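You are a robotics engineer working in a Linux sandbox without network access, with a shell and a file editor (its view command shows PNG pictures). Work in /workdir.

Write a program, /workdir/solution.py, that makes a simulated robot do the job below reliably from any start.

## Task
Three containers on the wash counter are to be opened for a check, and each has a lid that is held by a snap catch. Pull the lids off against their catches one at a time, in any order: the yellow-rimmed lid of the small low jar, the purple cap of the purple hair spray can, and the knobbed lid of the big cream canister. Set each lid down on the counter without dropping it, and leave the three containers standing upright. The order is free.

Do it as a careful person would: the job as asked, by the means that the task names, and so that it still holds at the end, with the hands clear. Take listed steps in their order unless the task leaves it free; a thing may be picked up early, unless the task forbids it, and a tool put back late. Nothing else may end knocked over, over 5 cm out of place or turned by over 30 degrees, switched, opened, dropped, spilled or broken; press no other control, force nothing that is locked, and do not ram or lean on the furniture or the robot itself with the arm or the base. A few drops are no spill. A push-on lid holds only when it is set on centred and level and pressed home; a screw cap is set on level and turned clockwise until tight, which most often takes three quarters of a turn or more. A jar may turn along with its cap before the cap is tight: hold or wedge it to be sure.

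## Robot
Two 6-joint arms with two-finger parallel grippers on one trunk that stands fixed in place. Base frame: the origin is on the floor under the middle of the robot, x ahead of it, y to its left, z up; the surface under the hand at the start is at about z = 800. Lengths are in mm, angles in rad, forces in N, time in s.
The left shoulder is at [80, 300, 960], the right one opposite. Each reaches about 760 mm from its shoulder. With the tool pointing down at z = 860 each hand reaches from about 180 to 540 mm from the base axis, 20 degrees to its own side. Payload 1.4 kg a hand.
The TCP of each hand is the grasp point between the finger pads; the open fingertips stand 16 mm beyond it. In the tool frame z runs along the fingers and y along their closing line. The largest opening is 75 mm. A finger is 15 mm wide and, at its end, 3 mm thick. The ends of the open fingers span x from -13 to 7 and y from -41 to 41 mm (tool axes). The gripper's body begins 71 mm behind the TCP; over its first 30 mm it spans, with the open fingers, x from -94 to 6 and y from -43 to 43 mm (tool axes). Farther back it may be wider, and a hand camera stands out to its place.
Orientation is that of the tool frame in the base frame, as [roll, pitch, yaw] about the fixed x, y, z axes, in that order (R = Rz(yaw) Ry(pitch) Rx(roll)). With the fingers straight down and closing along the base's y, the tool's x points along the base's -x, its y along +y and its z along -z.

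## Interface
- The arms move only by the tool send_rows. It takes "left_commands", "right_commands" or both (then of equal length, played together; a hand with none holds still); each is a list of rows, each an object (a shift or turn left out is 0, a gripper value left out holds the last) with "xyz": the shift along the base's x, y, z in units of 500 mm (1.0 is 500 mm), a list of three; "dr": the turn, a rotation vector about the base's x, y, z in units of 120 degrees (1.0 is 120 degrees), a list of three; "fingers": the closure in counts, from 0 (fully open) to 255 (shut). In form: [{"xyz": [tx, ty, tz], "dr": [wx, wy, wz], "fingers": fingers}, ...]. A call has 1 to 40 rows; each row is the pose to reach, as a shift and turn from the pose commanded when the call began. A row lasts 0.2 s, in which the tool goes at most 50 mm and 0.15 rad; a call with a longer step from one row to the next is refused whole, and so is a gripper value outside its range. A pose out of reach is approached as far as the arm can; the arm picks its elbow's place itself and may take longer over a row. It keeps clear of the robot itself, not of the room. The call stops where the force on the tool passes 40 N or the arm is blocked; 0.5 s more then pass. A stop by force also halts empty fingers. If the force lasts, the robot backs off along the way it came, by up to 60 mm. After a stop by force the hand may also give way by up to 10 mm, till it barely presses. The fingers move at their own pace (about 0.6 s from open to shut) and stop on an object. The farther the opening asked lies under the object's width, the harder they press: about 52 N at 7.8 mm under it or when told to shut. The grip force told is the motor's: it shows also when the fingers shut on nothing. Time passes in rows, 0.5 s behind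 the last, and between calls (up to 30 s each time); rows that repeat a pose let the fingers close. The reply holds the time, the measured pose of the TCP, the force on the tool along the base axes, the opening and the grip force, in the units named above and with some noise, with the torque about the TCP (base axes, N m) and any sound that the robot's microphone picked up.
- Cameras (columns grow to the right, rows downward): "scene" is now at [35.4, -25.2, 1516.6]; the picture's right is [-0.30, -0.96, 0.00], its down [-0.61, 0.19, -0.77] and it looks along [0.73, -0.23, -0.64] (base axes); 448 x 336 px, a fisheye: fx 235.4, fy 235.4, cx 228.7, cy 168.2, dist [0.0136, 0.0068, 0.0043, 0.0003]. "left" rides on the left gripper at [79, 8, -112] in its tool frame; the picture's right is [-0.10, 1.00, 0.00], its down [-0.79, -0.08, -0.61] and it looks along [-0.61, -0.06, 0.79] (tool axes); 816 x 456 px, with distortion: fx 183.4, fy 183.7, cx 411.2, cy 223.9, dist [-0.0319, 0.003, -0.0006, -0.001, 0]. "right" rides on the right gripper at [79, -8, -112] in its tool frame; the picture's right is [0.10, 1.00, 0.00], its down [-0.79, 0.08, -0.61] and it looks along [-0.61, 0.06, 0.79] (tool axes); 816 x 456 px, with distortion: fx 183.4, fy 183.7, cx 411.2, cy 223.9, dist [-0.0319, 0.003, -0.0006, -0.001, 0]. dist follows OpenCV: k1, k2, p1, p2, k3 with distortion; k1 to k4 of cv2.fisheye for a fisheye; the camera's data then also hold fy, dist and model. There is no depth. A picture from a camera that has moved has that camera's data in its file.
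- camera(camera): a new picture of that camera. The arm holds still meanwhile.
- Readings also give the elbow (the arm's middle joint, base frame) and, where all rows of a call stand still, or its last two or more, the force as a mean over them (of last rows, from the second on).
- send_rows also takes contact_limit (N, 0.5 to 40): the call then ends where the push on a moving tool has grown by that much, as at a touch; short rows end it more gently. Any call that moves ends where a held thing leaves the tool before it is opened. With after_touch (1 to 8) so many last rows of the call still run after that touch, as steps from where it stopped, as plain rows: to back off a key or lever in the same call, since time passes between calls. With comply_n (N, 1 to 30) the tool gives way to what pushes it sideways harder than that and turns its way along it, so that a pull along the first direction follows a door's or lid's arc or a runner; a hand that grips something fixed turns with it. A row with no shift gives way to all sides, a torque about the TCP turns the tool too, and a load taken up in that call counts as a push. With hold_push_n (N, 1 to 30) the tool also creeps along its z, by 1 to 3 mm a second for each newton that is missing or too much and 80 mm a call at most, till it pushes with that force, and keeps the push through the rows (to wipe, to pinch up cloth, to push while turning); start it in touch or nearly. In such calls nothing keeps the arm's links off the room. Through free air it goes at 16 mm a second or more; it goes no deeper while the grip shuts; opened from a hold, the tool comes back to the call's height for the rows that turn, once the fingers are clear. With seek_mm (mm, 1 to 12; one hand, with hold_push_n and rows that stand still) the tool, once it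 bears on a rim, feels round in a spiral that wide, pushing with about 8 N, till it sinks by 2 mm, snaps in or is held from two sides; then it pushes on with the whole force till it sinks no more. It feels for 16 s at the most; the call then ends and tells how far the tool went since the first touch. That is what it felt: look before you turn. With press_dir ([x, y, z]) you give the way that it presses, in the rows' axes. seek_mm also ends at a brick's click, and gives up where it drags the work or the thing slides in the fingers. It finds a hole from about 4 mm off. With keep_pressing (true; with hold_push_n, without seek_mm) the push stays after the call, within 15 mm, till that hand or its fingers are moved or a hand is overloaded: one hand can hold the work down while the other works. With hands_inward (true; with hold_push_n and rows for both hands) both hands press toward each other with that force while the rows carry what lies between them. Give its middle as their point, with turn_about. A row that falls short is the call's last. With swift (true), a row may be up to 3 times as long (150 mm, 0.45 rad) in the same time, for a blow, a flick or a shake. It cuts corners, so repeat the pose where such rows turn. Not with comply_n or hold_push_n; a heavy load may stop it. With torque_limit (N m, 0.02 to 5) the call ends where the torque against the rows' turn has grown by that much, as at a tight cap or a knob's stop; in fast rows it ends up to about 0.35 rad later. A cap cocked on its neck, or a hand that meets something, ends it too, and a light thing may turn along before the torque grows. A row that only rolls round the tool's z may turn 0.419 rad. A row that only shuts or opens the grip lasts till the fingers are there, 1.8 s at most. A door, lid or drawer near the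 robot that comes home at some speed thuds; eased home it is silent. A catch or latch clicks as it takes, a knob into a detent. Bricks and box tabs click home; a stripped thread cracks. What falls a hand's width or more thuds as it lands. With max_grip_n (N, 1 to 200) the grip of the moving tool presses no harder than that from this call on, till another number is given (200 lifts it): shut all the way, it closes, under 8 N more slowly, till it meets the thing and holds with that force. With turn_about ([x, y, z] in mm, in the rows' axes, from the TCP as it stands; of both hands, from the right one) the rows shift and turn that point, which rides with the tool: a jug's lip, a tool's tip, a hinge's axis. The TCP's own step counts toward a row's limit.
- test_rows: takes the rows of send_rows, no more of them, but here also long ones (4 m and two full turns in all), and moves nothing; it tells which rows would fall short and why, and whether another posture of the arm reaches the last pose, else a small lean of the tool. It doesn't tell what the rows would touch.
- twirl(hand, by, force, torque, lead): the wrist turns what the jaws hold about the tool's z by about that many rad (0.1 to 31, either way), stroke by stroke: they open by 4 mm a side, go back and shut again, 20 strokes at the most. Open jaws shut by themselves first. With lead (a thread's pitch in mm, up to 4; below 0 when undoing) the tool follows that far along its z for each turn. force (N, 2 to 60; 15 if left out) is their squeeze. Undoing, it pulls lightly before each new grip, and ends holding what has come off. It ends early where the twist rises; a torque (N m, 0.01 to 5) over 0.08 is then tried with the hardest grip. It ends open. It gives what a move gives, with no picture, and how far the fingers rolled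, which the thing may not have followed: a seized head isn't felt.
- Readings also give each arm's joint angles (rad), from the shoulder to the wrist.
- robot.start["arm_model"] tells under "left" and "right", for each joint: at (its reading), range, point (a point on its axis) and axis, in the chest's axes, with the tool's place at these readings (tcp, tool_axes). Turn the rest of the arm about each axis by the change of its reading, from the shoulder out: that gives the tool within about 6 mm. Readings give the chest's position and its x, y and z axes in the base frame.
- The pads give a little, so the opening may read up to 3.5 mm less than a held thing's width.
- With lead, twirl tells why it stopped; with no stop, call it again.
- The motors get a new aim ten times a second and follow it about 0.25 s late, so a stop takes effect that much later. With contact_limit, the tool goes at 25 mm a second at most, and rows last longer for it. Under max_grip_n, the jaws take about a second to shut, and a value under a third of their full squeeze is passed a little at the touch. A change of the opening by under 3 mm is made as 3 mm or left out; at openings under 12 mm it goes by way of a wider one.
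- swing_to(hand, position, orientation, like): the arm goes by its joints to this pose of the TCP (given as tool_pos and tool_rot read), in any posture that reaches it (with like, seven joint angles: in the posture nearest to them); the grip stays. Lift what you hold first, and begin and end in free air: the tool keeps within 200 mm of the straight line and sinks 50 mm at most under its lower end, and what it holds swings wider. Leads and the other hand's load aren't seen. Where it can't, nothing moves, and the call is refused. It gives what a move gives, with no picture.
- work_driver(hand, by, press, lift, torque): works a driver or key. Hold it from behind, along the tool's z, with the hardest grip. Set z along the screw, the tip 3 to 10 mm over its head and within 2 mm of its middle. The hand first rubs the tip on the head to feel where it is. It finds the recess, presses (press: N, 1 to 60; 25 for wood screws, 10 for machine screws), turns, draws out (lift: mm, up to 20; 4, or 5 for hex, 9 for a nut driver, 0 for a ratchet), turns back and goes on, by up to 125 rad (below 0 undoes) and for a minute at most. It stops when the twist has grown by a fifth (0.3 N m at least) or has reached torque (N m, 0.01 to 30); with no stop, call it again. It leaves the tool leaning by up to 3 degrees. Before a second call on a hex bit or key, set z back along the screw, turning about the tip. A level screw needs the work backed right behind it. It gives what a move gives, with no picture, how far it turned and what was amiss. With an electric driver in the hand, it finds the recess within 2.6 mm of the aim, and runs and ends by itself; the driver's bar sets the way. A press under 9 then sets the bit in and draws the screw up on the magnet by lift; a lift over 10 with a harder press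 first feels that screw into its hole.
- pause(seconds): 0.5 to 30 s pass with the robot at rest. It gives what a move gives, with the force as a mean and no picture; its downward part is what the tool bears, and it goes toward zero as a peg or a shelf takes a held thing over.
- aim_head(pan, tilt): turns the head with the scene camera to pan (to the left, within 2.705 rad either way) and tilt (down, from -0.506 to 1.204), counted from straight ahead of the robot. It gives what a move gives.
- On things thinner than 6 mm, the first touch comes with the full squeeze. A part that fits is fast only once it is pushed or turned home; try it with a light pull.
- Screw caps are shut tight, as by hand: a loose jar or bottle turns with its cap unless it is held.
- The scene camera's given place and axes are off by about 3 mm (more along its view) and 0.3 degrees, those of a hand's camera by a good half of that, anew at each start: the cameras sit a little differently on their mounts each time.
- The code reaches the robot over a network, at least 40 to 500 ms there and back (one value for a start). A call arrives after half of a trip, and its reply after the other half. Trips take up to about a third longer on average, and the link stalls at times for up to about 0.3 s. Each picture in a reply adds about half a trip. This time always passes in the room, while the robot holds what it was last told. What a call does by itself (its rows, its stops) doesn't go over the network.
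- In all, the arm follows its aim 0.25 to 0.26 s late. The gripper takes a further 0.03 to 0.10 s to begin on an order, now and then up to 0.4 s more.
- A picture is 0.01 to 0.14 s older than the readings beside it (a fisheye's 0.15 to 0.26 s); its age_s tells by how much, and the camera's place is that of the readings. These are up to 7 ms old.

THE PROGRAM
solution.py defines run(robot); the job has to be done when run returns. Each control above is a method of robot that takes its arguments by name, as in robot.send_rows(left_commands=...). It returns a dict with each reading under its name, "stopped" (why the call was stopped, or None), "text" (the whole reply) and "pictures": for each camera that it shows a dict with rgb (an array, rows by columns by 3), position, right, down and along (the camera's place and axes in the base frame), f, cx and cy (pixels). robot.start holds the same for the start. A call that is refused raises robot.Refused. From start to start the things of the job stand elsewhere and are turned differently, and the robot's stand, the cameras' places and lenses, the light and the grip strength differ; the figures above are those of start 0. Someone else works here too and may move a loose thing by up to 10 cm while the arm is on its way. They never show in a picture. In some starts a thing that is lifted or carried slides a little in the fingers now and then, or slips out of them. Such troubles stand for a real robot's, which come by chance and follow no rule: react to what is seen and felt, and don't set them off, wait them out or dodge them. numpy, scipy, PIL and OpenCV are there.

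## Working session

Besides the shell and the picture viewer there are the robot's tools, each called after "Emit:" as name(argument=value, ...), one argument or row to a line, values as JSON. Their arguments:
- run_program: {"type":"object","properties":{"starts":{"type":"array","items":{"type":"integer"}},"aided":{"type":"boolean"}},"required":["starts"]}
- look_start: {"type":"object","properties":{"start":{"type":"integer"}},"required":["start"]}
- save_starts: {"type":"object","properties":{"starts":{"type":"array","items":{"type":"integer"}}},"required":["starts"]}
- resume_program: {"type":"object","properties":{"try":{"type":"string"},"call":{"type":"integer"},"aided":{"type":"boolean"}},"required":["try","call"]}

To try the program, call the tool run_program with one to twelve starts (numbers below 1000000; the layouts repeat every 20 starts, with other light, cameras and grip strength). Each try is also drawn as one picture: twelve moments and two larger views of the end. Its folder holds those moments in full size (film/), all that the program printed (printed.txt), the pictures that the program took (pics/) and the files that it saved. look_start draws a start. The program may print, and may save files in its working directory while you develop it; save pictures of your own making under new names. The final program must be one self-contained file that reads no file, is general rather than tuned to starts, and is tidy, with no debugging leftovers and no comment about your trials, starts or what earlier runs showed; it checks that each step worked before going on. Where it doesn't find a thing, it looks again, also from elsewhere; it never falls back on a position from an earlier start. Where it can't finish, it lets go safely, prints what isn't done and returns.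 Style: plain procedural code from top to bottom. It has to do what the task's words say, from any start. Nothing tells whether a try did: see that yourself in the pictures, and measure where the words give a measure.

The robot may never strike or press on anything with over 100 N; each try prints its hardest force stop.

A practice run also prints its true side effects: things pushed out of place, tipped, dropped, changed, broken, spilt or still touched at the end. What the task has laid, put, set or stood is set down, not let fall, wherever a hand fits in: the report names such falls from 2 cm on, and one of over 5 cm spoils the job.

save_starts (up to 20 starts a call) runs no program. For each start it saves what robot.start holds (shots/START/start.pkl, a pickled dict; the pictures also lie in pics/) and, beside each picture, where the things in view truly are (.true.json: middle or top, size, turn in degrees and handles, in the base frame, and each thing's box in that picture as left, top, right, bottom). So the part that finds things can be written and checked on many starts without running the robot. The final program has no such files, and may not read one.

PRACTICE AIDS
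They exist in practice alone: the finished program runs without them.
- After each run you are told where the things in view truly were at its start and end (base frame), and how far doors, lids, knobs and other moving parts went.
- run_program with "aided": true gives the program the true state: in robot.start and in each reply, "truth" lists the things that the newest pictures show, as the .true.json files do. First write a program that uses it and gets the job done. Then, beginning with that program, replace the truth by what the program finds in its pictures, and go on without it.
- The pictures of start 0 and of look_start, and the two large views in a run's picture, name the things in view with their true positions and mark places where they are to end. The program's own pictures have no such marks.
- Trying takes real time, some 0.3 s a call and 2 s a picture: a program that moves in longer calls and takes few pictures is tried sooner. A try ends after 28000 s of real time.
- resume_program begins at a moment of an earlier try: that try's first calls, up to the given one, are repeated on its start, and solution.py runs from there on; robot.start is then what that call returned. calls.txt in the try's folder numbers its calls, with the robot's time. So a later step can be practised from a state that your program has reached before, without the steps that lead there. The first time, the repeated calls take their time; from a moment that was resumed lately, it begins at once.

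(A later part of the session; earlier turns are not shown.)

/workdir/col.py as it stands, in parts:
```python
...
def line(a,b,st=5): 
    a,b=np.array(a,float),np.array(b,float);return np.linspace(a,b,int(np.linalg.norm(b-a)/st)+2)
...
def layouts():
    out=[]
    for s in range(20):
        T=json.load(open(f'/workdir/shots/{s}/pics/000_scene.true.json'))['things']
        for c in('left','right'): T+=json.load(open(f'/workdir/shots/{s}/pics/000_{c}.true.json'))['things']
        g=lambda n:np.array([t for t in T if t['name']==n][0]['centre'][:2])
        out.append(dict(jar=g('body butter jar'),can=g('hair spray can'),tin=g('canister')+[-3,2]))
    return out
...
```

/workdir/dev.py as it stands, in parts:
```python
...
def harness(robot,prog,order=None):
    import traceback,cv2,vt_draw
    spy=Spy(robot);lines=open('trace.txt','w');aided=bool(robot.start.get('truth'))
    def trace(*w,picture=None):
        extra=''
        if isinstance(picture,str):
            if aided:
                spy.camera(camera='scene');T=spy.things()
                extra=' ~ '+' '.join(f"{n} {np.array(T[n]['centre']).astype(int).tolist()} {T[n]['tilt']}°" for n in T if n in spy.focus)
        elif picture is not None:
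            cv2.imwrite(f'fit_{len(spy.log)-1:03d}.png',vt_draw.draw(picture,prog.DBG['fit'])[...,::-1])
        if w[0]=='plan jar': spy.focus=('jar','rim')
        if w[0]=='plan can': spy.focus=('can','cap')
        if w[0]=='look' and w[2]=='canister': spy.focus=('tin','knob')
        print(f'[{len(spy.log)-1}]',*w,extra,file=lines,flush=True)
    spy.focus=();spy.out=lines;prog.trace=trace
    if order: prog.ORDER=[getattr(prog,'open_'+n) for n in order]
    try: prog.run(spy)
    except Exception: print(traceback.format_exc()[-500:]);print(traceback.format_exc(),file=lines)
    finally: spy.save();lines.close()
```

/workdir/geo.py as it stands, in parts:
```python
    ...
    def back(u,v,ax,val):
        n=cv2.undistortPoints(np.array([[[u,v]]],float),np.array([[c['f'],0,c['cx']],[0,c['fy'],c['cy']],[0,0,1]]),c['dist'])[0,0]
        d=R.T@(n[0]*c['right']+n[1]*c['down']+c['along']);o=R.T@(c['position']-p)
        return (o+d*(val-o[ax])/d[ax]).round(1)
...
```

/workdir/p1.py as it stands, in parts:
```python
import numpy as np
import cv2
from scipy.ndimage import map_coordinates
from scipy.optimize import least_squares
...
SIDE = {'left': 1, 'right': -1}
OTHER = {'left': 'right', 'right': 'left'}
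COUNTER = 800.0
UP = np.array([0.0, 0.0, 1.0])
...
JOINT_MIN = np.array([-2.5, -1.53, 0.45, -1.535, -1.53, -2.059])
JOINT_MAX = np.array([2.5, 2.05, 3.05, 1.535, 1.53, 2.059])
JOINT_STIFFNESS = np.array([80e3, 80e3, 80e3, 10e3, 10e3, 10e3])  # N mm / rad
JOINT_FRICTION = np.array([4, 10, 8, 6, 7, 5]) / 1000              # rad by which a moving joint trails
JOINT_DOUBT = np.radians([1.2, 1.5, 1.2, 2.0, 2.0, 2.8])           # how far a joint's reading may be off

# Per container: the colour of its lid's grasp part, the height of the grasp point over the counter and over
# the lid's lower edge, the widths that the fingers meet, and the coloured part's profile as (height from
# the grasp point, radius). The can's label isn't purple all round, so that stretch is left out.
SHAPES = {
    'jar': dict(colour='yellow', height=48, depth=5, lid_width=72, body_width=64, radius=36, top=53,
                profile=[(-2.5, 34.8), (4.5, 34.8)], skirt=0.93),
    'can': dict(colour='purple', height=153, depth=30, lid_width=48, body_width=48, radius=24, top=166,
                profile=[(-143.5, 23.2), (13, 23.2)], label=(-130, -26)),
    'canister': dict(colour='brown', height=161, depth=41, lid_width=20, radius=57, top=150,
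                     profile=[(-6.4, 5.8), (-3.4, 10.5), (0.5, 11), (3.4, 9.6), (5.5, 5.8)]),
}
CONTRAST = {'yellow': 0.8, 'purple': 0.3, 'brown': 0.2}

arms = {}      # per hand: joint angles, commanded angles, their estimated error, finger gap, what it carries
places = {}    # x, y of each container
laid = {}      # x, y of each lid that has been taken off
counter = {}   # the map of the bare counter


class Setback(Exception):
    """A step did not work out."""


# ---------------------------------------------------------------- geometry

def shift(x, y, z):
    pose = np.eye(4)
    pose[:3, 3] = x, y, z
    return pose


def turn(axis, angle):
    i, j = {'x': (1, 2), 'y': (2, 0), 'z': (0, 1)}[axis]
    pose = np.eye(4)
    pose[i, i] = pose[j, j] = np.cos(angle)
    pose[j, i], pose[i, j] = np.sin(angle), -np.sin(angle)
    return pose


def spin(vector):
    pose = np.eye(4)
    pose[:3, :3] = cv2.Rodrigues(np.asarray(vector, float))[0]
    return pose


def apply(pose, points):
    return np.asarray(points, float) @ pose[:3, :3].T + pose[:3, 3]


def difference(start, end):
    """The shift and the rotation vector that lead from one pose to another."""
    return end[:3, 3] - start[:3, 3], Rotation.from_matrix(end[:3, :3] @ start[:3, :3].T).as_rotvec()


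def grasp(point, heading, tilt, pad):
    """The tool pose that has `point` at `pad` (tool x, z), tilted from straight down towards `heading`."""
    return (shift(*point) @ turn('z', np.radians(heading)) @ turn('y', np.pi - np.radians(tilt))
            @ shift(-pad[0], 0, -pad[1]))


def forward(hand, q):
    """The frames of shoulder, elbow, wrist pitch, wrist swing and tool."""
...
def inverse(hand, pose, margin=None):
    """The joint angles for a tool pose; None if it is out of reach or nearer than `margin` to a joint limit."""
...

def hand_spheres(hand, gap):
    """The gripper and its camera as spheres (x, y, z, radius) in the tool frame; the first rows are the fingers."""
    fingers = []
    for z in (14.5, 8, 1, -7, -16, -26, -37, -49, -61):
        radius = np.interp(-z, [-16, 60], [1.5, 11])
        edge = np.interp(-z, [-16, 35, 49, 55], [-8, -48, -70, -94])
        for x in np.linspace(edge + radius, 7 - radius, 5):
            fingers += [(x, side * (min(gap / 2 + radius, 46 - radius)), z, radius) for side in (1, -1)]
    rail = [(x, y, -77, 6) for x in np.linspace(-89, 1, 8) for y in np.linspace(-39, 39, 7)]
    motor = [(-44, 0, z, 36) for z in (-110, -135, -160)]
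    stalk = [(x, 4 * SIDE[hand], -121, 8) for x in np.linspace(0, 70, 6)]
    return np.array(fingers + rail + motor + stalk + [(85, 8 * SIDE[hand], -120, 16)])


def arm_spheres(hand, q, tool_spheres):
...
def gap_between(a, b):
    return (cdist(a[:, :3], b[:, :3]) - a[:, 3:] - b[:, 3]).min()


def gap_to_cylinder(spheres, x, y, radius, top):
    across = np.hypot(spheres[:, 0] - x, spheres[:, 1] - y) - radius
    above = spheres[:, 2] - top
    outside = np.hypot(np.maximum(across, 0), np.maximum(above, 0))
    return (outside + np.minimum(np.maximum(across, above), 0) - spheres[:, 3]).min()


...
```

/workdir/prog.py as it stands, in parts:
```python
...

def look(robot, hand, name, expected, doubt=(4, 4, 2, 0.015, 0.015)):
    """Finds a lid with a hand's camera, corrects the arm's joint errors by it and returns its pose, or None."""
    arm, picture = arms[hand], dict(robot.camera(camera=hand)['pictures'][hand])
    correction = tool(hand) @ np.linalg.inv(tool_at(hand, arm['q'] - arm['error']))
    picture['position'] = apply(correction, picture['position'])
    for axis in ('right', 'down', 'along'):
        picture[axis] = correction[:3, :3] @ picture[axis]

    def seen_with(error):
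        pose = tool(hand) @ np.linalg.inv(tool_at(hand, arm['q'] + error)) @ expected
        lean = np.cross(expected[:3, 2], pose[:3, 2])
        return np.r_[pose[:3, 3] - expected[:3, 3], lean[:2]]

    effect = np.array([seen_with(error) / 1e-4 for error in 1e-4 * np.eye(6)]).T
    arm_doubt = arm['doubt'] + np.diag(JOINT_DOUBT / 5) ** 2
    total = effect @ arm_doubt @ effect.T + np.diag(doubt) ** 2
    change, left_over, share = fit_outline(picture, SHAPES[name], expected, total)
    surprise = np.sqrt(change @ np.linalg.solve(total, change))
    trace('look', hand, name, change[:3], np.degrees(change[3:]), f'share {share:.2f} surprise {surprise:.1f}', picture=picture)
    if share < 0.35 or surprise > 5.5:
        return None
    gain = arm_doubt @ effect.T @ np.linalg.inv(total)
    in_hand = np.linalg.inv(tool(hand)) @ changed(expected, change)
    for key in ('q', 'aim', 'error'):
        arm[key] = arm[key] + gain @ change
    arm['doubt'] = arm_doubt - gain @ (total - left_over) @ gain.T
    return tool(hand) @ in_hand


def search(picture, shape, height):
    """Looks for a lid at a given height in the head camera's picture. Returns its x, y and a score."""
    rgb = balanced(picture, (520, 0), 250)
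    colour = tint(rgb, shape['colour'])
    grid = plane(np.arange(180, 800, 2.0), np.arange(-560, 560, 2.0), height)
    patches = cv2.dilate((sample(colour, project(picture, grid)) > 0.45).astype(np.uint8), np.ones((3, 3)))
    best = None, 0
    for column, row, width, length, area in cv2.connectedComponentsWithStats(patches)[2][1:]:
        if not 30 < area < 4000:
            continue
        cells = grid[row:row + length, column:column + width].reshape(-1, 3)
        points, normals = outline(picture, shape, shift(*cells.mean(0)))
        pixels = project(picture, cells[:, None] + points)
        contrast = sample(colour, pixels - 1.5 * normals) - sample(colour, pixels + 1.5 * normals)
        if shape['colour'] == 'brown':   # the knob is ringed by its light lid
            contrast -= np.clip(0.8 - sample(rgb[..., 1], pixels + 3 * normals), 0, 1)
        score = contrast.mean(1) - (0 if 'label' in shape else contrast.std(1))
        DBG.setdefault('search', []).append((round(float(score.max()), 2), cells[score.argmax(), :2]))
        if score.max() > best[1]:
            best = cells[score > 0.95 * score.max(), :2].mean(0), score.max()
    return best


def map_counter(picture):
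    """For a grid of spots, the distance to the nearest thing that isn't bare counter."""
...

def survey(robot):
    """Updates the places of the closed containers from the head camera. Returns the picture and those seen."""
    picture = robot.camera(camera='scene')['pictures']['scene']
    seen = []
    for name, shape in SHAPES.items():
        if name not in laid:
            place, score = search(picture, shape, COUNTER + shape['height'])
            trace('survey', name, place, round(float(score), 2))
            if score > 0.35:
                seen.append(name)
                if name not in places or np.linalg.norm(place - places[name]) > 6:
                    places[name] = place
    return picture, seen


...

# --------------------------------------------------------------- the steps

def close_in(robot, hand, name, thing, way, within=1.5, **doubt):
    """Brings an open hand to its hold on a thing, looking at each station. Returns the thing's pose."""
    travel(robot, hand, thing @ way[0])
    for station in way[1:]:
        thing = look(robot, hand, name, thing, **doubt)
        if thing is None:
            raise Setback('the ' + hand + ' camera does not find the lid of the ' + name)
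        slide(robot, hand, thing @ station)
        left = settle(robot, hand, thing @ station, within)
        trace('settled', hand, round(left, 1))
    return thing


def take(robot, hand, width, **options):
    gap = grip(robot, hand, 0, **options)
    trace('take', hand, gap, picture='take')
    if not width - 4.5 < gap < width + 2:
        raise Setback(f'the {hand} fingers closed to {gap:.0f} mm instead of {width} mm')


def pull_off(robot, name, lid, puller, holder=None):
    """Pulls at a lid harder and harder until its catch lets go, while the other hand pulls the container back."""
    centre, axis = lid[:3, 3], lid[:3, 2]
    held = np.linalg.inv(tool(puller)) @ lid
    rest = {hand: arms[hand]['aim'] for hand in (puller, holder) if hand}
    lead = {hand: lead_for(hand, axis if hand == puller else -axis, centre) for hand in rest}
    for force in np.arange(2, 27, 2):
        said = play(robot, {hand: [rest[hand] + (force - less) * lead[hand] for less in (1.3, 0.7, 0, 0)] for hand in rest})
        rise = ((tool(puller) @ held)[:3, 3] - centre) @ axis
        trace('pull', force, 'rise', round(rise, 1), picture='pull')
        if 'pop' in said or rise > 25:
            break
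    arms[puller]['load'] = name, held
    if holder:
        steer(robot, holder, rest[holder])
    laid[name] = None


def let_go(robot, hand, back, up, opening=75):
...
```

View /workdir/a.png

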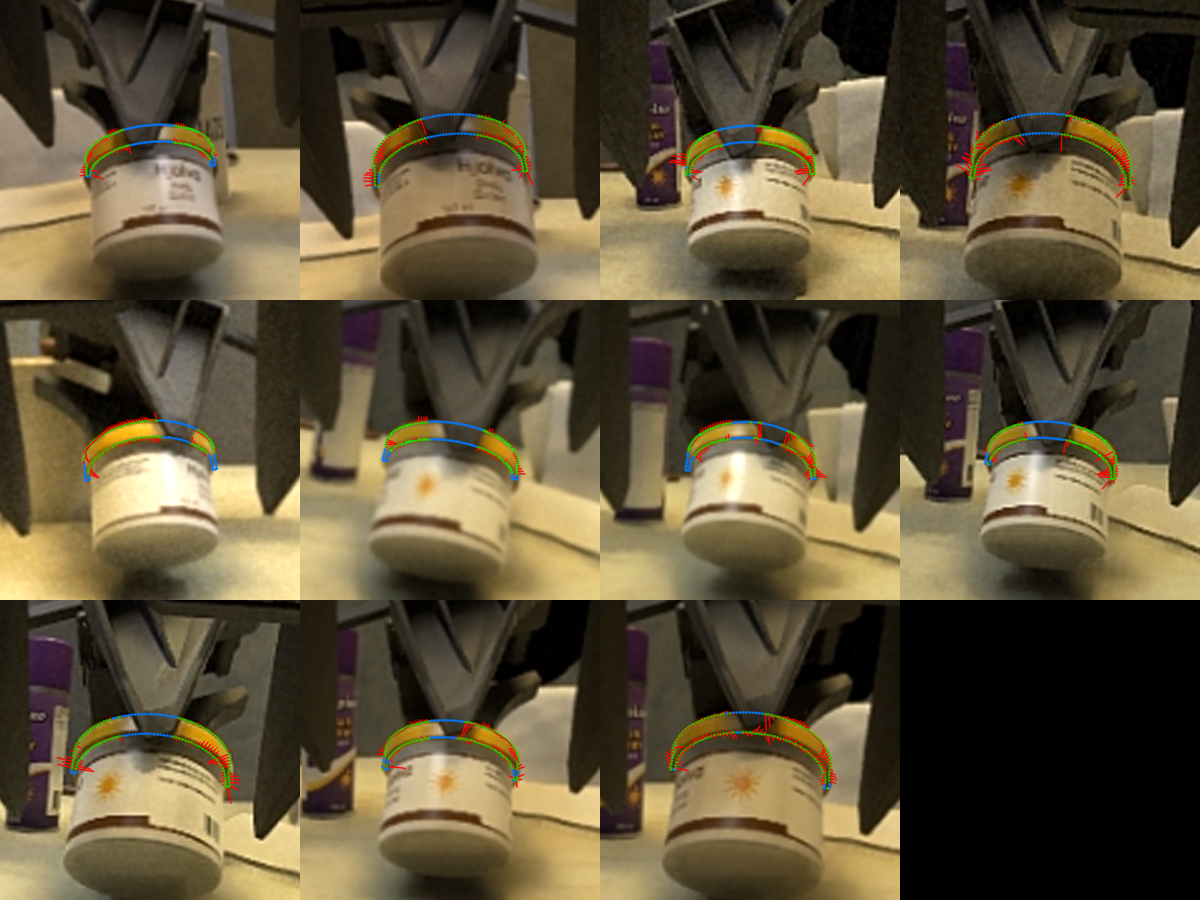

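```bash
cd /workdir; sed -i 's/skirt=0.93/skirt=0.905/' p1.py; python3 - <<'E'
s=open('p1.py').read()
s=s.replace("import numpy as np\nimport cv2\n","from functools import cache\nfrom itertools import product\n\nimport cv2\nimport numpy as np\n")
s=s.replace("def hand_spheres(","@cache\ndef hand_spheres(")
old=s[s.index("# Per container:"):s.index("class Setback")]
new='''# Per container: the colour of its lid's grasp part, the height of the grasp point over the counter and over
# the lid's lower edge, the widths that the fingers meet, and the coloured part's profile as (height from
# the grasp point, radius). The can's label isn't purple all round, so that stretch is left out.
SHAPES = {
    'canister': dict(colour='brown', height=161, depth=41, lid_width=20, radius=57, top=150,
                     profile=[(-6.4, 5.8), (-3.4, 10.5), (0.5, 11), (3.4, 9.6), (5.5, 5.8)]),
    'can': dict(colour='purple', height=153, depth=30, lid_width=48, body_width=48, radius=24, top=166,
                profile=[(-143.5, 23.2), (13, 23.2)], label=(-130, -26)),
    'jar': dict(colour='yellow', height=48, depth=5, lid_width=72, body_width=63, radius=36, top=53,
                profile=[(-2.5, 34.8), (4.5, 34.8)], skirt=0.905),
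}
CONTRAST = {'yellow': 0.8, 'purple': 0.3, 'brown': 0.2}
JAR_TIP = 35              # degrees by which the low jar is tipped, so that the second hand fits under its lid
JAR_PINCH = (0, 0, -39)   # where the second hand then holds it, from the middle of the lid

arms = {}          # per hand: joint angles, commanded angles, their estimated error, finger gap, the lid it carries
places = {}        # x, y of each container
homes = {}         # x, y at which each container that has been handled belongs
unlatched = set()  # the containers whose catch has let go
laid = {}          # x, y of each lid on the counter
counter = {}       # the map of the bare counter
sounds = []        # what the microphone has picked up during the present step


'''
s=s.replace(old,new)
open('p1.py','w').write(s)

s=open('p2.py').read()
s=s[:s.index("def survey(robot)")]
s=s.replace("doubt=(4, 4, 2, 0.015, 0.015)):","doubt):")
s=s.replace("        DBG.setdefault('search', []).append((round(float(score.max()), 2), cells[score.argmax(), :2]))\n","")
s+='''def survey(robot, camera='scene'):
    """Updates the places of the closed containers from a new picture. Returns it and how far those seen have moved."""
    picture, moved = robot.camera(camera=camera)['pictures'][camera], {}
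    for name, shape in SHAPES.items():
        if name not in unlatched and name not in homes:
            place, score = search(picture, shape, COUNTER + shape['height'])
            trace('survey', name, place, round(float(score), 2))
            if score > 0.35:
                moved[name] = np.linalg.norm(place - places.setdefault(name, place))
                if moved[name] > 6:
                    places[name] = place
    return picture, moved


# ------------------------------------------------------------------ motion

def read(reply):
    for hand in SIDE:
        pose = shift(*reply[hand + '_tool_pos'])
        pose[:3, :3] = Rotation.from_euler('xyz', reply[hand + '_tool_rot']).as_matrix()
        q = inverse(hand, pose)
        arm = arms.setdefault(hand, dict(aim=q, error=np.zeros(6), doubt=np.diag(JOINT_DOUBT ** 2), load=None))
        arm.update(q=q + arm['error'], gap=reply[hand + '_finger_gap'])
    sounds.extend(line for line in reply['text'].splitlines() if line.startswith('heard'))
    return reply


def tool_at(hand, q):
    return forward(hand, q)[-1]


def tool(hand):
    return tool_at(hand, arms[hand]['q'])


def jacobian(hand):
    """The tool's shift and turn per radian of each joint."""
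    moves = [difference(tool(hand), tool_at(hand, arms[hand]['q'] + change)) for change in 1e-4 * np.eye(6)]
    return np.reshape(moves, (6, 6)).T / 1e-4


def play(robot, paths, opening=None, **options):
    """Sends each hand's joint angles as rows of tool poses."""
    for first in range(0, len(next(iter(paths.values()))), 40):
        commands, ends = {}, {}
        for hand, path in paths.items():
            error, rows = arms[hand]['error'], commands.setdefault(hand + '_commands', [])
            start = tool_at(hand, arms[hand]['aim'] - error)
            for q in path[first:first + 40]:
                ends[hand] = np.clip(q - error, JOINT_MIN + 0.01, JOINT_MAX - 0.01) + error
                step, rotation = difference(start, tool_at(hand, ends[hand] - error))
                rows.append({'xyz': (step / 500).tolist(), 'dr': (rotation / np.radians(120)).tolist()})
                if opening is not None:
                    rows[-1]['fingers'] = int(round(255 * (1 - opening / 75)))
        reply = read(robot.send_rows(**commands, **options))
        for hand in paths:
            arms[hand]['aim'] = arms[hand]['q'] if reply['stopped'] else ends[hand]
        if reply['stopped']:
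            raise Setback(reply['stopped'])


def rows_along(hand, q_at, step):
    """Samples q_at(0..1), easing in and out, so that the tool goes no farther than `step` in a row."""
    count = 1
    while True:
        path = [q_at(share) for share in (1 - np.cos(np.linspace(0, np.pi, count + 1))) / 2]
        moves = [difference(tool_at(hand, a), tool_at(hand, b)) for a, b in zip(path, path[1:])]
        worst = max(max(np.linalg.norm(shifted), 330 * np.linalg.norm(turned)) for shifted, turned in moves) / step
        if worst <= 1:
            return path[1:]
        if count > 400:
            raise Setback('the ' + hand + ' arm cannot follow its path')
        count = max(count + 1, int(count * worst))


def joint_rows(hand, start, end, step):
    return rows_along(hand, lambda share: start + share * (end - start), step)


def steer(robot, hand, aim, step=15):
    path = joint_rows(hand, arms[hand]['aim'], aim, step)
    play(robot, {hand: path + path[-1:]})


def slide(robot, hand, goal, step=18):
    """Moves the tool along a straight line, leading each joint by what its friction will hold back."""
    arm, start = arms[hand], tool(hand)
    shifted, turned = difference(start, goal)
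    lead = arm['aim'] - arm['q']
    needed = inverse(hand, goal) - arm['q']
    new_lead = np.where(np.abs(needed) > 0.004, JOINT_FRICTION * np.sign(needed), np.clip(lead, -0.01, 0.01))

    def q_at(share):
        pose = spin(share * turned) @ start
        pose[:3, 3] = start[:3, 3] + share * shifted
        return inverse(hand, pose) + lead + min(1, 3 * share) * (new_lead - lead)

    path = rows_along(hand, q_at, step)
    play(robot, {hand: path + path[-1:]})


def settle(robot, hand, goal, within):
    """Corrects the command until the tool rests at the goal despite friction. Returns the distance left.

    Shoulder and elbow stick and then jump by some millimetres, so the other joints make up small errors.
    """
    arm, smooth, weights = arms[hand], [0, 3, 4, 5], np.repeat([1, 40], 3)
    for _ in range(10):
        off = np.concatenate(difference(tool(hand), goal))
        if np.linalg.norm(off[:3]) < within and np.linalg.norm(off[3:]) < 0.03:
            break
        effect, missing = jacobian(hand), np.zeros(6)
        missing[smooth] = np.linalg.lstsq(weights[:, None] * effect[:, smooth], weights * off, rcond=None)[0]
        rest = off - effect @ missing
        if np.linalg.norm(rest[:3]) > 0.8 * within or np.linalg.norm(rest[3:]) > 0.025:
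            missing = inverse(hand, goal) - arm['q']
        lead = arm['aim'] - arm['q']
        reverses = (missing * lead < 0) & (np.abs(missing) > 0.002)
        lead = np.where(reverses, 0.3 * JOINT_FRICTION * np.sign(missing), np.clip(lead, -0.025, 0.025))
        steer(robot, hand, arm['q'] + missing + lead)
    return np.linalg.norm(tool(hand)[:3, 3] - goal[:3, 3])


def lead_for(hand, force, point):
    """How far the command has to lead the soft joints for the tool to exert a force at a point."""
    return np.r_[force, np.cross(point - tool(hand)[:3, 3], force)] @ jacobian(hand) / JOINT_STIFFNESS


def ease_off(robot, hand):
    arm = arms[hand]
    steer(robot, hand, arm['q'] + np.clip(arm['aim'] - arm['q'], -JOINT_FRICTION, JOINT_FRICTION))


def grip(robot, hand, opening, force=200):
    play(robot, {hand: [arms[hand]['aim']] * 4}, opening, max_grip_n=force)


def holds(hand, width):
    return width - 4.5 < arms[hand]['gap'] < width + 2


# ---------------------------------------------------------------- planning

def tool_spheres(hand):
    spheres, load = hand_spheres(hand, round(arms[hand]['gap'])), arms[hand]['load']
    if load is None:
        return spheres
    name, pose = load
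    radius, depth = SHAPES[name]['radius'], SHAPES[name]['depth']
    angles = np.linspace(0, 2 * np.pi, 16, endpoint=False)
    rim = apply(pose, [((radius - 5) * np.cos(a), (radius - 5) * np.sin(a), 5 - depth) for a in angles])
    return np.vstack([spheres, np.c_[rim, np.full(len(rim), 5)]])


def body_of(hand):
    return arm_spheres(hand, arms[hand]['q'], tool_spheres(hand))


def obstacles(ignore=None):
    """Upright cylinders (x, y, radius, top): the robot's trunk, the containers and the lids laid down."""
    things = [(0, 0, 120, 1600)]
    for name, place in places.items():
        if name != ignore:
            things.append((*place, SHAPES[name]['radius'], COUNTER + SHAPES[name]['top']))
            if name not in unlatched:
                things.append((*place, 12, COUNTER + SHAPES[name]['height'] + 8))
    for name, place in laid.items():
        things.append((*place, SHAPES[name]['radius'], COUNTER + SHAPES[name]['depth'] + 12))
    return things


def clearance(spheres, ignore=None):
    """The least distance to the things on the counter and to the basin, which stands behind them."""
    basin = np.maximum(counter['edge'] + 330 - spheres[:, 0], spheres[:, 2] - COUNTER - 125) - spheres[:, 3]
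    return min([basin.min()] + [gap_to_cylinder(spheres, *thing) for thing in obstacles(ignore)])


def route(hand, goal, margin=35):
    """Way points in joint space that keep clear of everything, as far as the start and the goal do."""
    spheres, other, start = tool_spheres(hand), body_of(OTHER[hand]), arms[hand]['q']

    def room_at(q):
        body = arm_spheres(hand, q, spheres)
        return np.array([clearance(body), (body[:, 2] - body[:, 3]).min() - COUNTER, gap_between(body, other)])

    ends = [(q, room_at(q) - 3) for q in (start, goal)]

    def is_clear(a, b):
        for q in np.linspace(a, b, int(np.abs(b - a).max() / 0.03) + 2):
            needed = np.min([room + 60 * np.abs(q - end).max() for end, room in ends], axis=0)
            if np.any(room_at(q) < np.minimum(needed, margin)):
                return False
        return True

    if is_clear(start, goal):
        return [goal]
    random = np.random.default_rng(0)
    trees = [[[start]], [[goal]]]
    for attempt in range(1500):
        via = start + random.random() * (goal - start) + random.normal(0, 0.15 + attempt / 1000, 6)
        via = np.clip(via, JOINT_MIN + 0.1, JOINT_MAX - 0.1)
        if room_at(via).min() < margin:
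            continue
        links = []
        for tree in trees:
            nearest = min(tree, key=lambda path: np.linalg.norm(path[-1] - via))
            link = next((path for path in (tree[0], nearest) if is_clear(path[-1], via)), None)
            if link:
                links.append(link)
                tree.append(link + [via])
        if len(links) == 2:
            return links[0][1:] + [via] + links[1][::-1]
    raise Setback('no free way for the ' + hand + ' arm')


def travel(robot, hand, goal, step=42):
    stops = [arms[hand]['aim']] + route(hand, inverse(hand, goal))
    path = [q for a, b in zip(stops, stops[1:]) for q in joint_rows(hand, a, b, step)]
    play(robot, {hand: path + path[-1:]})
    if np.abs(arms[hand]['aim'] - arms[hand]['q']).max() > 0.1:
        raise Setback('the ' + hand + ' arm did not arrive')


def parked(hand):
    return grasp((290, 390 * SIDE[hand], 1010), 20 * SIDE[hand], 35, (0, 0))


def upright(name, place):
    return shift(*place, COUNTER + SHAPES[name]['height'])


def tipped(place, heading, angle):
    """The jar's pose when it is tipped over the edge of its foot towards a heading."""
    edge = turn('z', np.radians(heading)) @ shift(SHAPES['jar']['body_width'] / 2, 0, -SHAPES['jar']['height'])
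    return upright('jar', place) @ edge @ turn('y', np.radians(angle)) @ np.linalg.inv(edge)


def stations(point, heading, tilt, pad, steps):
    """The tool poses, in a thing's frame, by which a hand closes in: so far back and up from its hold, then there."""
    hold, way = grasp(point, heading, tilt, pad), turn('z', np.radians(heading))[:3, 0]
    return [shift(*(up * UP - back * way)) @ hold for back, up in steps] + [hold]


def assess(hand, name, way, things, lift=0):
    """Rates a hand's way to a thing in each of the given poses; None if the arm can't reach all of it."""
    poses = [thing @ station for thing in things for station in way] + [things[-1] @ shift(0, 0, lift) @ way[-1]]
    postures = []
    for pose in poses:
        postures.append(inverse(hand, pose, 0.12))
        if postures[-1] is None:
            return None
    bodies = [arm_spheres(hand, q, hand_spheres(hand, 75)) for q in postures]
    return dict(hand=hand, way=way, room=min(clearance(body, name) for body in bodies),
                strain=np.abs(postures[-1][4:]).sum(), bodies=bodies[-len(way) - 1:-1])


def plan_lift(name):
    """The hand and its way to a lid that one hand can take off."""
    thing, options = upright(name, places[name]), []
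    pad, tilts = {'canister': ((-3, 5), (45, 35, 55)), 'can': ((-1, 7), (40, 25)), 'jar': ((0, 12), (25, 32))}[name]
    for hand, tilt, heading in product(SIDE, tilts, range(-90, 91, 10)):
        pull = assess(hand, name, stations((0, 0, 0), heading, tilt, pad, [(60, 55), (27, 15)]), [thing], 60)
        if pull and pull['room'] > 15:
            options.append((min(pull['room'], 50) - 15 * pull['strain'] - abs(tilt - tilts[0]) / 2, pull))
    if not options:
        raise Setback('the lid of the ' + name + ' is out of reach')
    return max(options, key=lambda option: option[0])[1]


def plan_pair(name, pairs_at):
    """The holding hand, the pulling hand and the nearest place at which both fit round a container."""
    radius, best = SHAPES[name]['radius'], None
    for aside in sorted(product(range(-200, 1, 25), range(-200, 201, 25)), key=np.linalg.norm):
        place = places[name] + aside
        if best and best[0] > 30 - np.linalg.norm(aside) / 8:
            break
        path = np.c_[np.linspace(places[name], place, 9), np.tile([COUNTER, radius], (9, 1))]
        if any(aside) and (place[0] < counter['edge'] + radius + 28 or clearance(path[1:], name) < 12):
            continue
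        for hold, pull, bonus in pairs_at(place):
            room = min(hold['room'], pull['room'])
            score = min(room, 30) - np.linalg.norm(aside) / 8
            rank = score + bonus + min(room, 60) / 5 - hold['strain'] - pull['strain']
            if room > 12 and (best is None or rank > best[1]):
                best = score, rank, hold, pull, place
    if best is None:
        raise Setback('the hands do not fit round the ' + name)
    trace('plan ' + name, best[2]['hand'], best[2]['heading'], best[2].get('swing'), 'aside', best[4] - places[name], 'pull', best[3]['heading'], best[3]['tilt'], f"apart {best[3]['apart']:.0f} room {best[2]['room']:.0f} {best[3]['room']:.0f}")
    return best[2:]


def can_pairs(place):
    """Ways to hold the can from one side and pull its cap from the other; the holder may swing it on the way there."""
    thing = upright('can', place)
    for hand, heading in product(SIDE, range(60, 121, 10)):
        heading *= -SIDE[hand]
        pulls = []
        for offset, tilt in product((170, 180, 190), (28, 40, 53)):
            way = stations((0, 0, 0), heading + offset, tilt, (-1, 7), [(55, 50), (28, 20)])
            pull = assess(OTHER[hand], 'can', way, [thing], 45)
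            if pull:
                pulls.append(dict(pull, heading=heading + offset, tilt=tilt))
        for swing in range(0, 61, 10) if pulls else ():
            swung = turn('z', np.radians(swing * SIDE[hand]))
            way = stations((0, 0, -66), heading, 78, (-1, 9), [(80, 35), (35, 6)])
            ends = [upright('can', end) @ swung for end in (places['can'], homes.get('can', places['can']))]
            hold = assess(hand, 'can', way, ends + [thing])
            for pull in pulls if hold else ():
                apart = min(gap_between(hold['bodies'][-1], body) for body in pull['bodies'])
                if apart > 10:
                    yield dict(hold, swung=swung, heading=heading, swing=swing), dict(pull, apart=apart), apart - swing / 3


def jar_pairs(place):
    """Ways to tip the jar by its lid and to take its body with the other hand from the raised side."""
    for hand, heading in product(SIDE, range(-90, 91, 10)):
        leaning = shift(0, 0, 3) @ tipped(place, heading, JAR_TIP)
        way = stations(JAR_PINCH, heading, 88, (-1, 9), [(85, -8), (44, 0)])
        hold = assess(hand, 'jar', way, [tipped(homes.get('jar', places['jar']), heading, JAR_TIP), leaning])
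        for offset, tilt in product((75, 90, 105), (18, 25, 32)) if hold and hold['room'] > 12 else ():
            across = heading + offset * SIDE[hand]
            way = stations((0, 0, 0), across, tilt, (0, 12), [(60, 50), (28, 8)])
            pull = assess(OTHER[hand], 'jar', way, [upright('jar', places['jar']), leaning], 35)
            if pull:
                apart = min(gap_between(pull['bodies'][-1], body) for body in hold['bodies'])
                if apart > 6:
                    yield dict(hold, heading=heading), dict(pull, heading=across, tilt=tilt, apart=apart), 2 * apart


def plan_spot(hand, keep_clear):
    """A bare spot for the carried lid, well away from the closed containers, and the tool pose that lays it there."""
    name, held = arms[hand]['load']
    shape, spots = SHAPES[name], counter['spots']
    spheres, beside = tool_spheres(hand), body_of(OTHER[hand])
    pointing = np.arctan2(*np.cross(np.linalg.inv(held)[:3, 1], UP)[1::-1])
    cost = np.linalg.norm(spots - places[name], axis=1) / 2 - 3 * np.minimum(counter['room'] - shape['radius'], 40)
    for other in set(places) - unlatched:
        cost -= np.minimum(np.linalg.norm(spots - places[other], axis=1), 260)
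    for margin in (28, 14):
        free = (counter['room'] > shape['radius'] + margin - 8) & (spots[:, 0] < counter['edge'] + 235 - shape['radius'])
        for x, y, radius in [thing[:3] for thing in obstacles()] + list(keep_clear):
            free &= np.hypot(spots[:, 0] - x, spots[:, 1] - y) > radius + shape['radius'] + margin
        for spot, swing in product(spots[free][np.argsort(cost[free])][::3], (0, 0.5, -0.5)):
            azimuth = np.arctan2(spot[1] - 300 * SIDE[hand], spot[0] - 60)
            pose = shift(*spot, COUNTER + shape['depth']) @ turn('z', azimuth + swing - pointing) @ np.linalg.inv(held)
            postures = [inverse(hand, near, 0.12) for near in (pose, shift(0, 0, 45) @ pose, pose @ shift(0, 0, -70))]
            if all(q is not None for q in postures):
                bodies = [arm_spheres(hand, q, spheres) for q in postures]
                if min(min(clearance(body), gap_between(body, beside)) for body in bodies) > margin:
                    return spot, pose
    raise Setback('no free spot for the lid of the ' + name)
'''
open('p2.py','w').write(s)

open('p3.py','w').write('''

# --------------------------------------------------------------- the steps

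def close_in(robot, hand, name, thing, way, doubt=(5, 5, 2, 0.015, 0.015)):
    """Brings an open hand to its hold on a thing, looking at each station. Returns the thing's pose."""
    travel(robot, hand, thing @ way[0])
    for moved, distance in survey(robot)[1].items():
        if distance > 15:
            raise Setback('the ' + moved + ' has been moved')
    for station, within in zip(way[1:], (3, 1.5)):
        thing = look(robot, hand, name, thing, doubt)
        if thing is None:
            raise Setback('the ' + hand + ' camera does not find the lid of the ' + name)
        slide(robot, hand, thing @ station)
        left = settle(robot, hand, thing @ station, within)
        trace('settled', hand, round(left, 1))
        if left > 6:
            raise Setback('something is in the way of the ' + hand + ' hand')
    return thing


def take(robot, hand, width):
    grip(robot, hand, 0)
    trace('take', hand, arms[hand]['gap'], picture='take')
    if not holds(hand, width):
        raise Setback(f"the {hand} fingers closed to {arms[hand]['gap']:.0f} mm instead of {width} mm")


def touch_down(robot, hand, pose):
    """Lowers what the hand holds until the counter stops it; `pose` is where that is expected."""
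    slide(robot, hand, shift(0, 0, 14) @ pose, step=14)
    heights = [tool(hand)[2, 3]]
    for above in range(8, -44, -4):
        steer(robot, hand, inverse(hand, shift(0, 0, above) @ pose), step=6)
        heights.append(tool(hand)[2, 3])
        trace('down', above, round(heights[-1] - pose[2, 3], 1))
        if len(heights) > 3 and heights[-4] - heights[-1] < 3.5:
            trace('landed', picture='landed')
            return
    raise Setback('no counter under the ' + hand + ' hand')


def carry(robot, hand, pose, lift=22):
    """Takes a held container low over the counter to where the tool has `pose`, and sets it down."""
    if np.abs(inverse(hand, pose) - arms[hand]['q']).max() > 0.06:
        slide(robot, hand, shift(0, 0, lift) @ tool(hand))
        trace('lifted', picture='lifted')
        slide(robot, hand, shift(0, 0, lift) @ pose)
        trace('carried', picture='carried')
        touch_down(robot, hand, pose)


def popped():
    return any('pop' in sound for sound in sounds)


def pull_off(robot, name, lid, puller, holder=None):
    """Pulls at a lid and then rocks it a little until its catch lets go, while the holder pulls the other way."""
    axis, edge, taken = lid[:3, 2], apply(lid, (0, 0, -SHAPES[name]['depth'])), tool(puller)
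    rocked = shift(*edge) @ spin(0.01 * np.cross(taken[:3, 1], axis)) @ shift(*-edge) @ taken
    rock = {puller: (inverse(puller, rocked) - arms[puller]['q']) / 0.01, holder: 0}
    hands = [hand for hand in (puller, holder) if hand]
    rest = {hand: arms[hand]['aim'] for hand in hands}
    lead = {hand: lead_for(hand, axis if hand == puller else -axis, edge) for hand in hands}
    most = {hand: min(7, 55 / np.linalg.norm(jacobian(hand)[:3] @ lead[hand])) for hand in hands}
    for effort in range(1, 13):
        if name in unlatched or popped():
            break
        play(robot, {hand: [rest[hand] + min(part, most[hand]) * lead[hand] + 0.022 * max(part - 3, 0) * rock[hand]
                            for part in (effort - 0.5, effort, effort)] for hand in hands})
        rise = (tool(puller) - taken)[:3, 3] @ axis
        trace('pull', effort, 'rise', round(rise, 1), picture='pull')
        if rise > 15:
            break
    if name not in unlatched and not popped():
        play(robot, {hand: list(np.linspace(arms[hand]['aim'], rest[hand], 8)) for hand in hands})
        raise Setback('the catch of the ' + name + ' did not let go')
    unlatched.add(name)
    arms[puller]['load'] = name, np.linalg.inv(taken) @ lid
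    slide(robot, puller, shift(*(SHAPES[name]['depth'] + 22) * axis) @ taken)
    if holder:
        steer(robot, holder, rest[holder])
    trace('off', picture='off')


def lay_down(robot, hand, keep_clear=()):
    name = arms[hand]['load'][0]
    survey(robot)
    spot, pose = plan_spot(hand, keep_clear)
    trace('spot', spot)
    travel(robot, hand, shift(0, 0, 45) @ pose, step=30)
    touch_down(robot, hand, pose)
    if not holds(hand, SHAPES[name]['lid_width']):
        raise Setback('the lid of the ' + name + ' has slipped from the fingers')
    laid[name], arms[hand]['load'] = spot, None
    withdraw(robot, hand)


def withdraw(robot, hand):
    """Lays down the lid that a hand may still carry, lets go, draws the fingers out and parks the arm."""
    load = arms[hand]['load']
    if load and holds(hand, SHAPES[load[0]]['lid_width']):
        return lay_down(robot, hand)
    arms[hand]['load'] = None
    if np.linalg.norm(difference(tool(hand), parked(hand))[0]) > 40:
        ease_off(robot, hand)
        grip(robot, hand, 75)
        slide(robot, hand, tool(hand) @ shift(0, 0, -70))
        travel(robot, hand, parked(hand))


def swept(hand, pose):
    """Circles (x, y, radius) on the counter that a hand passes low over on its way to a pose and away from it."""
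    ends = arms[hand]['q'], inverse(hand, pose), inverse(hand, pose @ shift(0, 0, -70))
    postures = np.vstack([np.linspace(a, b, 5) for a, b in zip(ends, ends[1:])])
    spheres = np.vstack([arm_spheres(hand, q, hand_spheres(hand, 75)) for q in postures])
    circles = spheres[spheres[:, 2] - spheres[:, 3] < COUNTER + 70][:, [0, 1, 3]]
    return list(circles) + [(*tool_at(hand, q)[:2, 3], 45) for q in postures]


def lift_lid(robot, name):
    """Takes off with one hand the lid of the heavy canister, or a lid that lies loose on its container."""
    pull = plan_lift(name)
    lid = close_in(robot, pull['hand'], name, upright(name, places[name]), pull['way'])
    take(robot, pull['hand'], SHAPES[name]['lid_width'])
    pull_off(robot, name, lid, pull['hand'])
    lay_down(robot, pull['hand'])


def open_can(robot):
    hold, pull, place = plan_pair('can', can_pairs)
    holder, puller, shape = hold['hand'], pull['hand'], SHAPES['can']
    can = close_in(robot, holder, 'can', upright('can', places['can']) @ hold['swung'], hold['way'])
    take(robot, holder, shape['body_width'])
    held = np.linalg.inv(tool(holder)) @ can
    home = shift(*(homes.setdefault('can', places['can']) - places['can']), 0) @ tool(holder)
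    try:
        carry(robot, holder, upright('can', place) @ np.linalg.inv(held))
        places['can'] = (tool(holder) @ held)[:2, 3]
        cap = close_in(robot, puller, 'can', upright('can', places['can']), pull['way'])
        take(robot, puller, shape['lid_width'])
        pull_off(robot, 'can', cap, puller, holder)
        lay_down(robot, puller, swept(holder, home))
    finally:
        withdraw(robot, puller)
        if holds(holder, shape['body_width']):
            carry(robot, holder, home)
        places['can'] = (tool(holder) @ held)[:2, 3]
        withdraw(robot, holder)


def stand_jar_up(robot, hand, heading, held):
    """Sets the tipped jar on its edge at its place and lets it swing upright in a light grip."""
    leaning = tipped(homes['jar'], heading, JAR_TIP)
    carry(robot, hand, leaning @ np.linalg.inv(held), 18)
    trace('home', picture='home')
    grip(robot, hand, 0, force=4)
    start = tool(hand)
    for angle in (25, 15, 5, 0):
        sunk = apply(tipped(homes['jar'], heading, angle), JAR_PINCH) - apply(leaning, JAR_PINCH)
        slide(robot, hand, shift(*sunk) @ start)
        trace('right', angle, picture='right')
    places['jar'] = homes['jar']


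def open_jar(robot):
    hold, pull, place = plan_pair('jar', jar_pairs)
    holder, puller, shape = hold['hand'], pull['hand'], SHAPES['jar']
    lid = close_in(robot, puller, 'jar', upright('jar', places['jar']), pull['way'])
    take(robot, puller, shape['lid_width'])
    held = np.linalg.inv(tool(puller)) @ lid
    home = shift(*(homes.setdefault('jar', places['jar']) - places['jar']), 0) @ tool(puller)
    leaning = shift(0, 0, 3) @ tipped(place, hold['heading'], JAR_TIP) @ np.linalg.inv(held)
    try:
        slide(robot, puller, shift(0, 0, 14) @ tool(puller))
        slide(robot, puller, shift(0, 0, 10) @ leaning)
        settle(robot, puller, leaning, 2.5)
        places['jar'] = place
        trace('tipped', picture='tipped')
        jar = close_in(robot, holder, 'jar', tool(puller) @ held, hold['way'], doubt=(4, 4, 4, 0.03, 0.03))
        take(robot, holder, shape['body_width'])
        in_holder = np.linalg.inv(tool(holder)) @ jar
        pull_off(robot, 'jar', tool(puller) @ held, puller, holder)
    except Setback:
        withdraw(robot, holder)
        if popped():
            unlatched.add('jar')
            arms[puller]['load'] = 'jar', held
        elif holds(puller, shape['lid_width']):
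            carry(robot, puller, home)
            places['jar'] = homes['jar']
        raise
    try:
        lay_down(robot, puller, swept(holder, tipped(homes['jar'], hold['heading'], JAR_TIP) @ np.linalg.inv(in_holder)))
    finally:
        withdraw(robot, puller)
        if holds(holder, shape['body_width']):
            stand_jar_up(robot, holder, hold['heading'], in_holder)
        withdraw(robot, holder)


def run(robot):
    read(robot.start)
    robot.aim_head(pan=0, tilt=0.85)
    map_counter(survey(robot)[0])
    for hand in SIDE:
        slide(robot, hand, shift(-20, 0, 100) @ tool(hand), step=40)
        travel(robot, hand, parked(hand))
    for name in list(SHAPES) * 2:
        if name in unlatched:
            continue
        try:
            map_counter(survey(robot)[0])
            sounds.clear()
            if name == 'canister':
                lift_lid(robot, name)
            elif name == 'can':
                open_can(robot)
            else:
                open_jar(robot)
        except (Setback, robot.Refused) as trouble:
            print(name + ':', trouble)
            trace('SETBACK', trouble, picture='setback')
            for hand in SIDE:
                withdraw(robot, hand)


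DBG = {}


def trace(*words, picture=None):
    pass
''')
E
cat p1.py p2.py p3.py > prog.py
cat > pt.py <<'E'
import prog,dev,time,sys,pickle,glob
from prog import *
from col import layouts
prog.trace=lambda *a,**k: print(*a,end=' | ')
for s,L in enumerate(layouts()):
    places.update(jar=L['jar'],can=L['can'],canister=L['tin']);counter['edge']=L['jar'][0]-138;print(s,end=' ')
    unlatched.add('canister')
    t=time.time()
    try: r=plan_pair(sys.argv[1],getattr(prog,sys.argv[1]+'_pairs'))
    except Setback as e: print('FAIL',e,end=' ')
    print(round(time.time()-t,1))
E
python3 pt.py can > pc.txt & python3 pt.py jar > pj.txt; wait; cat pc.txt pj.txt
```

```text
0 plan can left -80 0 aside [-25.   0.] pull 90 53 apart 16 room 84 85 | 0.6
1 plan can left -90 10 aside [-75. -25.] pull 80 53 apart 16 room 74 99 | 1.0
2 plan can right 100 0 aside [0. 0.] pull 280 53 apart 21 room 35 63 | 0.1
3 plan can right 100 0 aside [0. 0.] pull 290 53 apart 16 room 26 128 | 0.2
4 plan can left -80 0 aside [0. 0.] pull 100 40 apart 20 room 77 61 | 0.4
5 plan can left -70 0 aside [-75. -50.] pull 100 53 apart 16 room 74 49 | 3.1
6 plan can right 100 20 aside [-50. -25.] pull 280 53 apart 21 room 29 116 | 0.4
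7 plan can left -90 10 aside [-75. -25.] pull 80 53 apart 16 room 75 92 | 1.0
8 plan can left -90 0 aside [0. 0.] pull 80 53 apart 16 room 28 34 | 0.1
9 plan can right 100 0 aside [0. 0.] pull 290 53 apart 16 room 48 88 | 0.1
10 plan can left -80 0 aside [-25.   0.] pull 90 53 apart 16 room 64 55 | 0.6
11 plan can left -90 0 aside [0. 0.] pull 90 53 apart 21 room 49 55 | 0.2
12 plan can left -80 0 aside [0. 0.] pull 100 53 apart 21 room 96 68 | 0.4
13 plan can right 100 40 aside [-50.  50.] pull 290 53 apart 16 room 35 145 | 1.0
14 plan can left -80 0 aside [0. 0.] pull 100 40 apart 20 room 76 59 | 0.4
15 plan can left -90 10 aside [-25. -25.] pull 80 53 apart 16 room 70 90 | 0.7
16 plan can right 100 10 aside [  0. -25.] pull 290 53 apart 16 room 46 120 | 0.2
17 plan can left -80 10 aside [-100.  -75.] pull 90 53 apart 16 room 92 92 | 2.7
18 plan can left -90 0 aside [0. 0.] pull 90 40 apart 20 room 75 65 | 0.3
19 plan can left -80 0 aside [0. 0.] pull 100 53 apart 21 room 79 31 | 0.3
0 plan jar right 70 None aside [-25. -50.] pull -20 25 apart 12 room 40 34 | 3.1
1 plan jar left -60 None aside [-50.  50.] pull 30 18 apart 12 room 97 32 | 1.2
2 plan jar right 50 None aside [0. 0.] pull -40 25 apart 12 room 67 55 | 0.3
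3 plan jar right 50 None aside [0. 0.] pull -40 25 apart 12 room 67 53 | 0.3
4 plan jar left -50 None aside [-50.  50.] pull 40 25 apart 12 room 26 31 | 4.0
5 plan jar right 40 None aside [-25. -50.] pull -35 25 apart 10 room 53 31 | 3.2
6 plan jar right 60 None aside [0. 0.] pull -15 32 apart 9 room 53 60 | 0.2
7 plan jar left -60 None aside [-25.  75.] pull 30 25 apart 12 room 49 37 | 2.1
8 plan jar left -50 None aside [-50.  50.] pull 40 25 apart 12 room 59 31 | 4.1
9 plan jar right 50 None aside [0. 0.] pull -40 25 apart 12 room 67 52 | 0.3
10 plan jar right 70 None aside [-25. -50.] pull -20 25 apart 12 room 40 33 | 3.5
11 plan jar left -80 None aside [-50.   0.] pull -5 32 apart 9 room 30 39 | 1.5
12 plan jar right 50 None aside [  0. -25.] pull -25 18 apart 9 room 51 29 | 0.8
13 plan jar right 60 None aside [0. 0.] pull -30 25 apart 12 room 57 49 | 0.2
14 plan jar left -50 None aside [-50.  50.] pull 40 25 apart 12 room 43 31 | 3.9
15 plan jar right 60 None aside [-25. -50.] pull -15 25 apart 10 room 54 30 | 2.1
16 plan jar right 50 None aside [0. 0.] pull -40 25 apart 12 room 67 55 | 0.3
17 plan jar right 70 None aside [0. 0.] pull -20 25 apart 12 room 42 38 | 0.3
18 plan jar left -50 None aside [-50.  50.] pull 40 25 apart 12 room 47 31 | 2.7
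19 plan jar left -50 None aside [-50.  50.] pull 40 25 apart 12 room 34 31 | 3.9
```

```bash
cd /workdir; python3 - <<'E'
s=open('dev.py').read()
s=s.replace("        if w[0]=='look' and w[2]=='canister'","        if w[0]=='look' and w[2]=='canister'")
s=s.replace("    if order: prog.ORDER=[getattr(prog,'open_'+n) for n in order]\n","")
s=s.replace("print(traceback.format_exc()[-500:])","print(traceback.format_exc()[-200:])")
open('dev.py','w').write(s)
E
cat > tv.sh <<'E'
# tv.sh run [pattern]
grep -v -e survey -e '^  File' -e '^    *[a-z~^]' -e Traceback -e '^$' -e '\] down' runs/$1/trace.txt | grep -E "${2:-.}" | cut -c1-${3:-150}
E
chmod +x tv.sh
```

```text
(no output)
```

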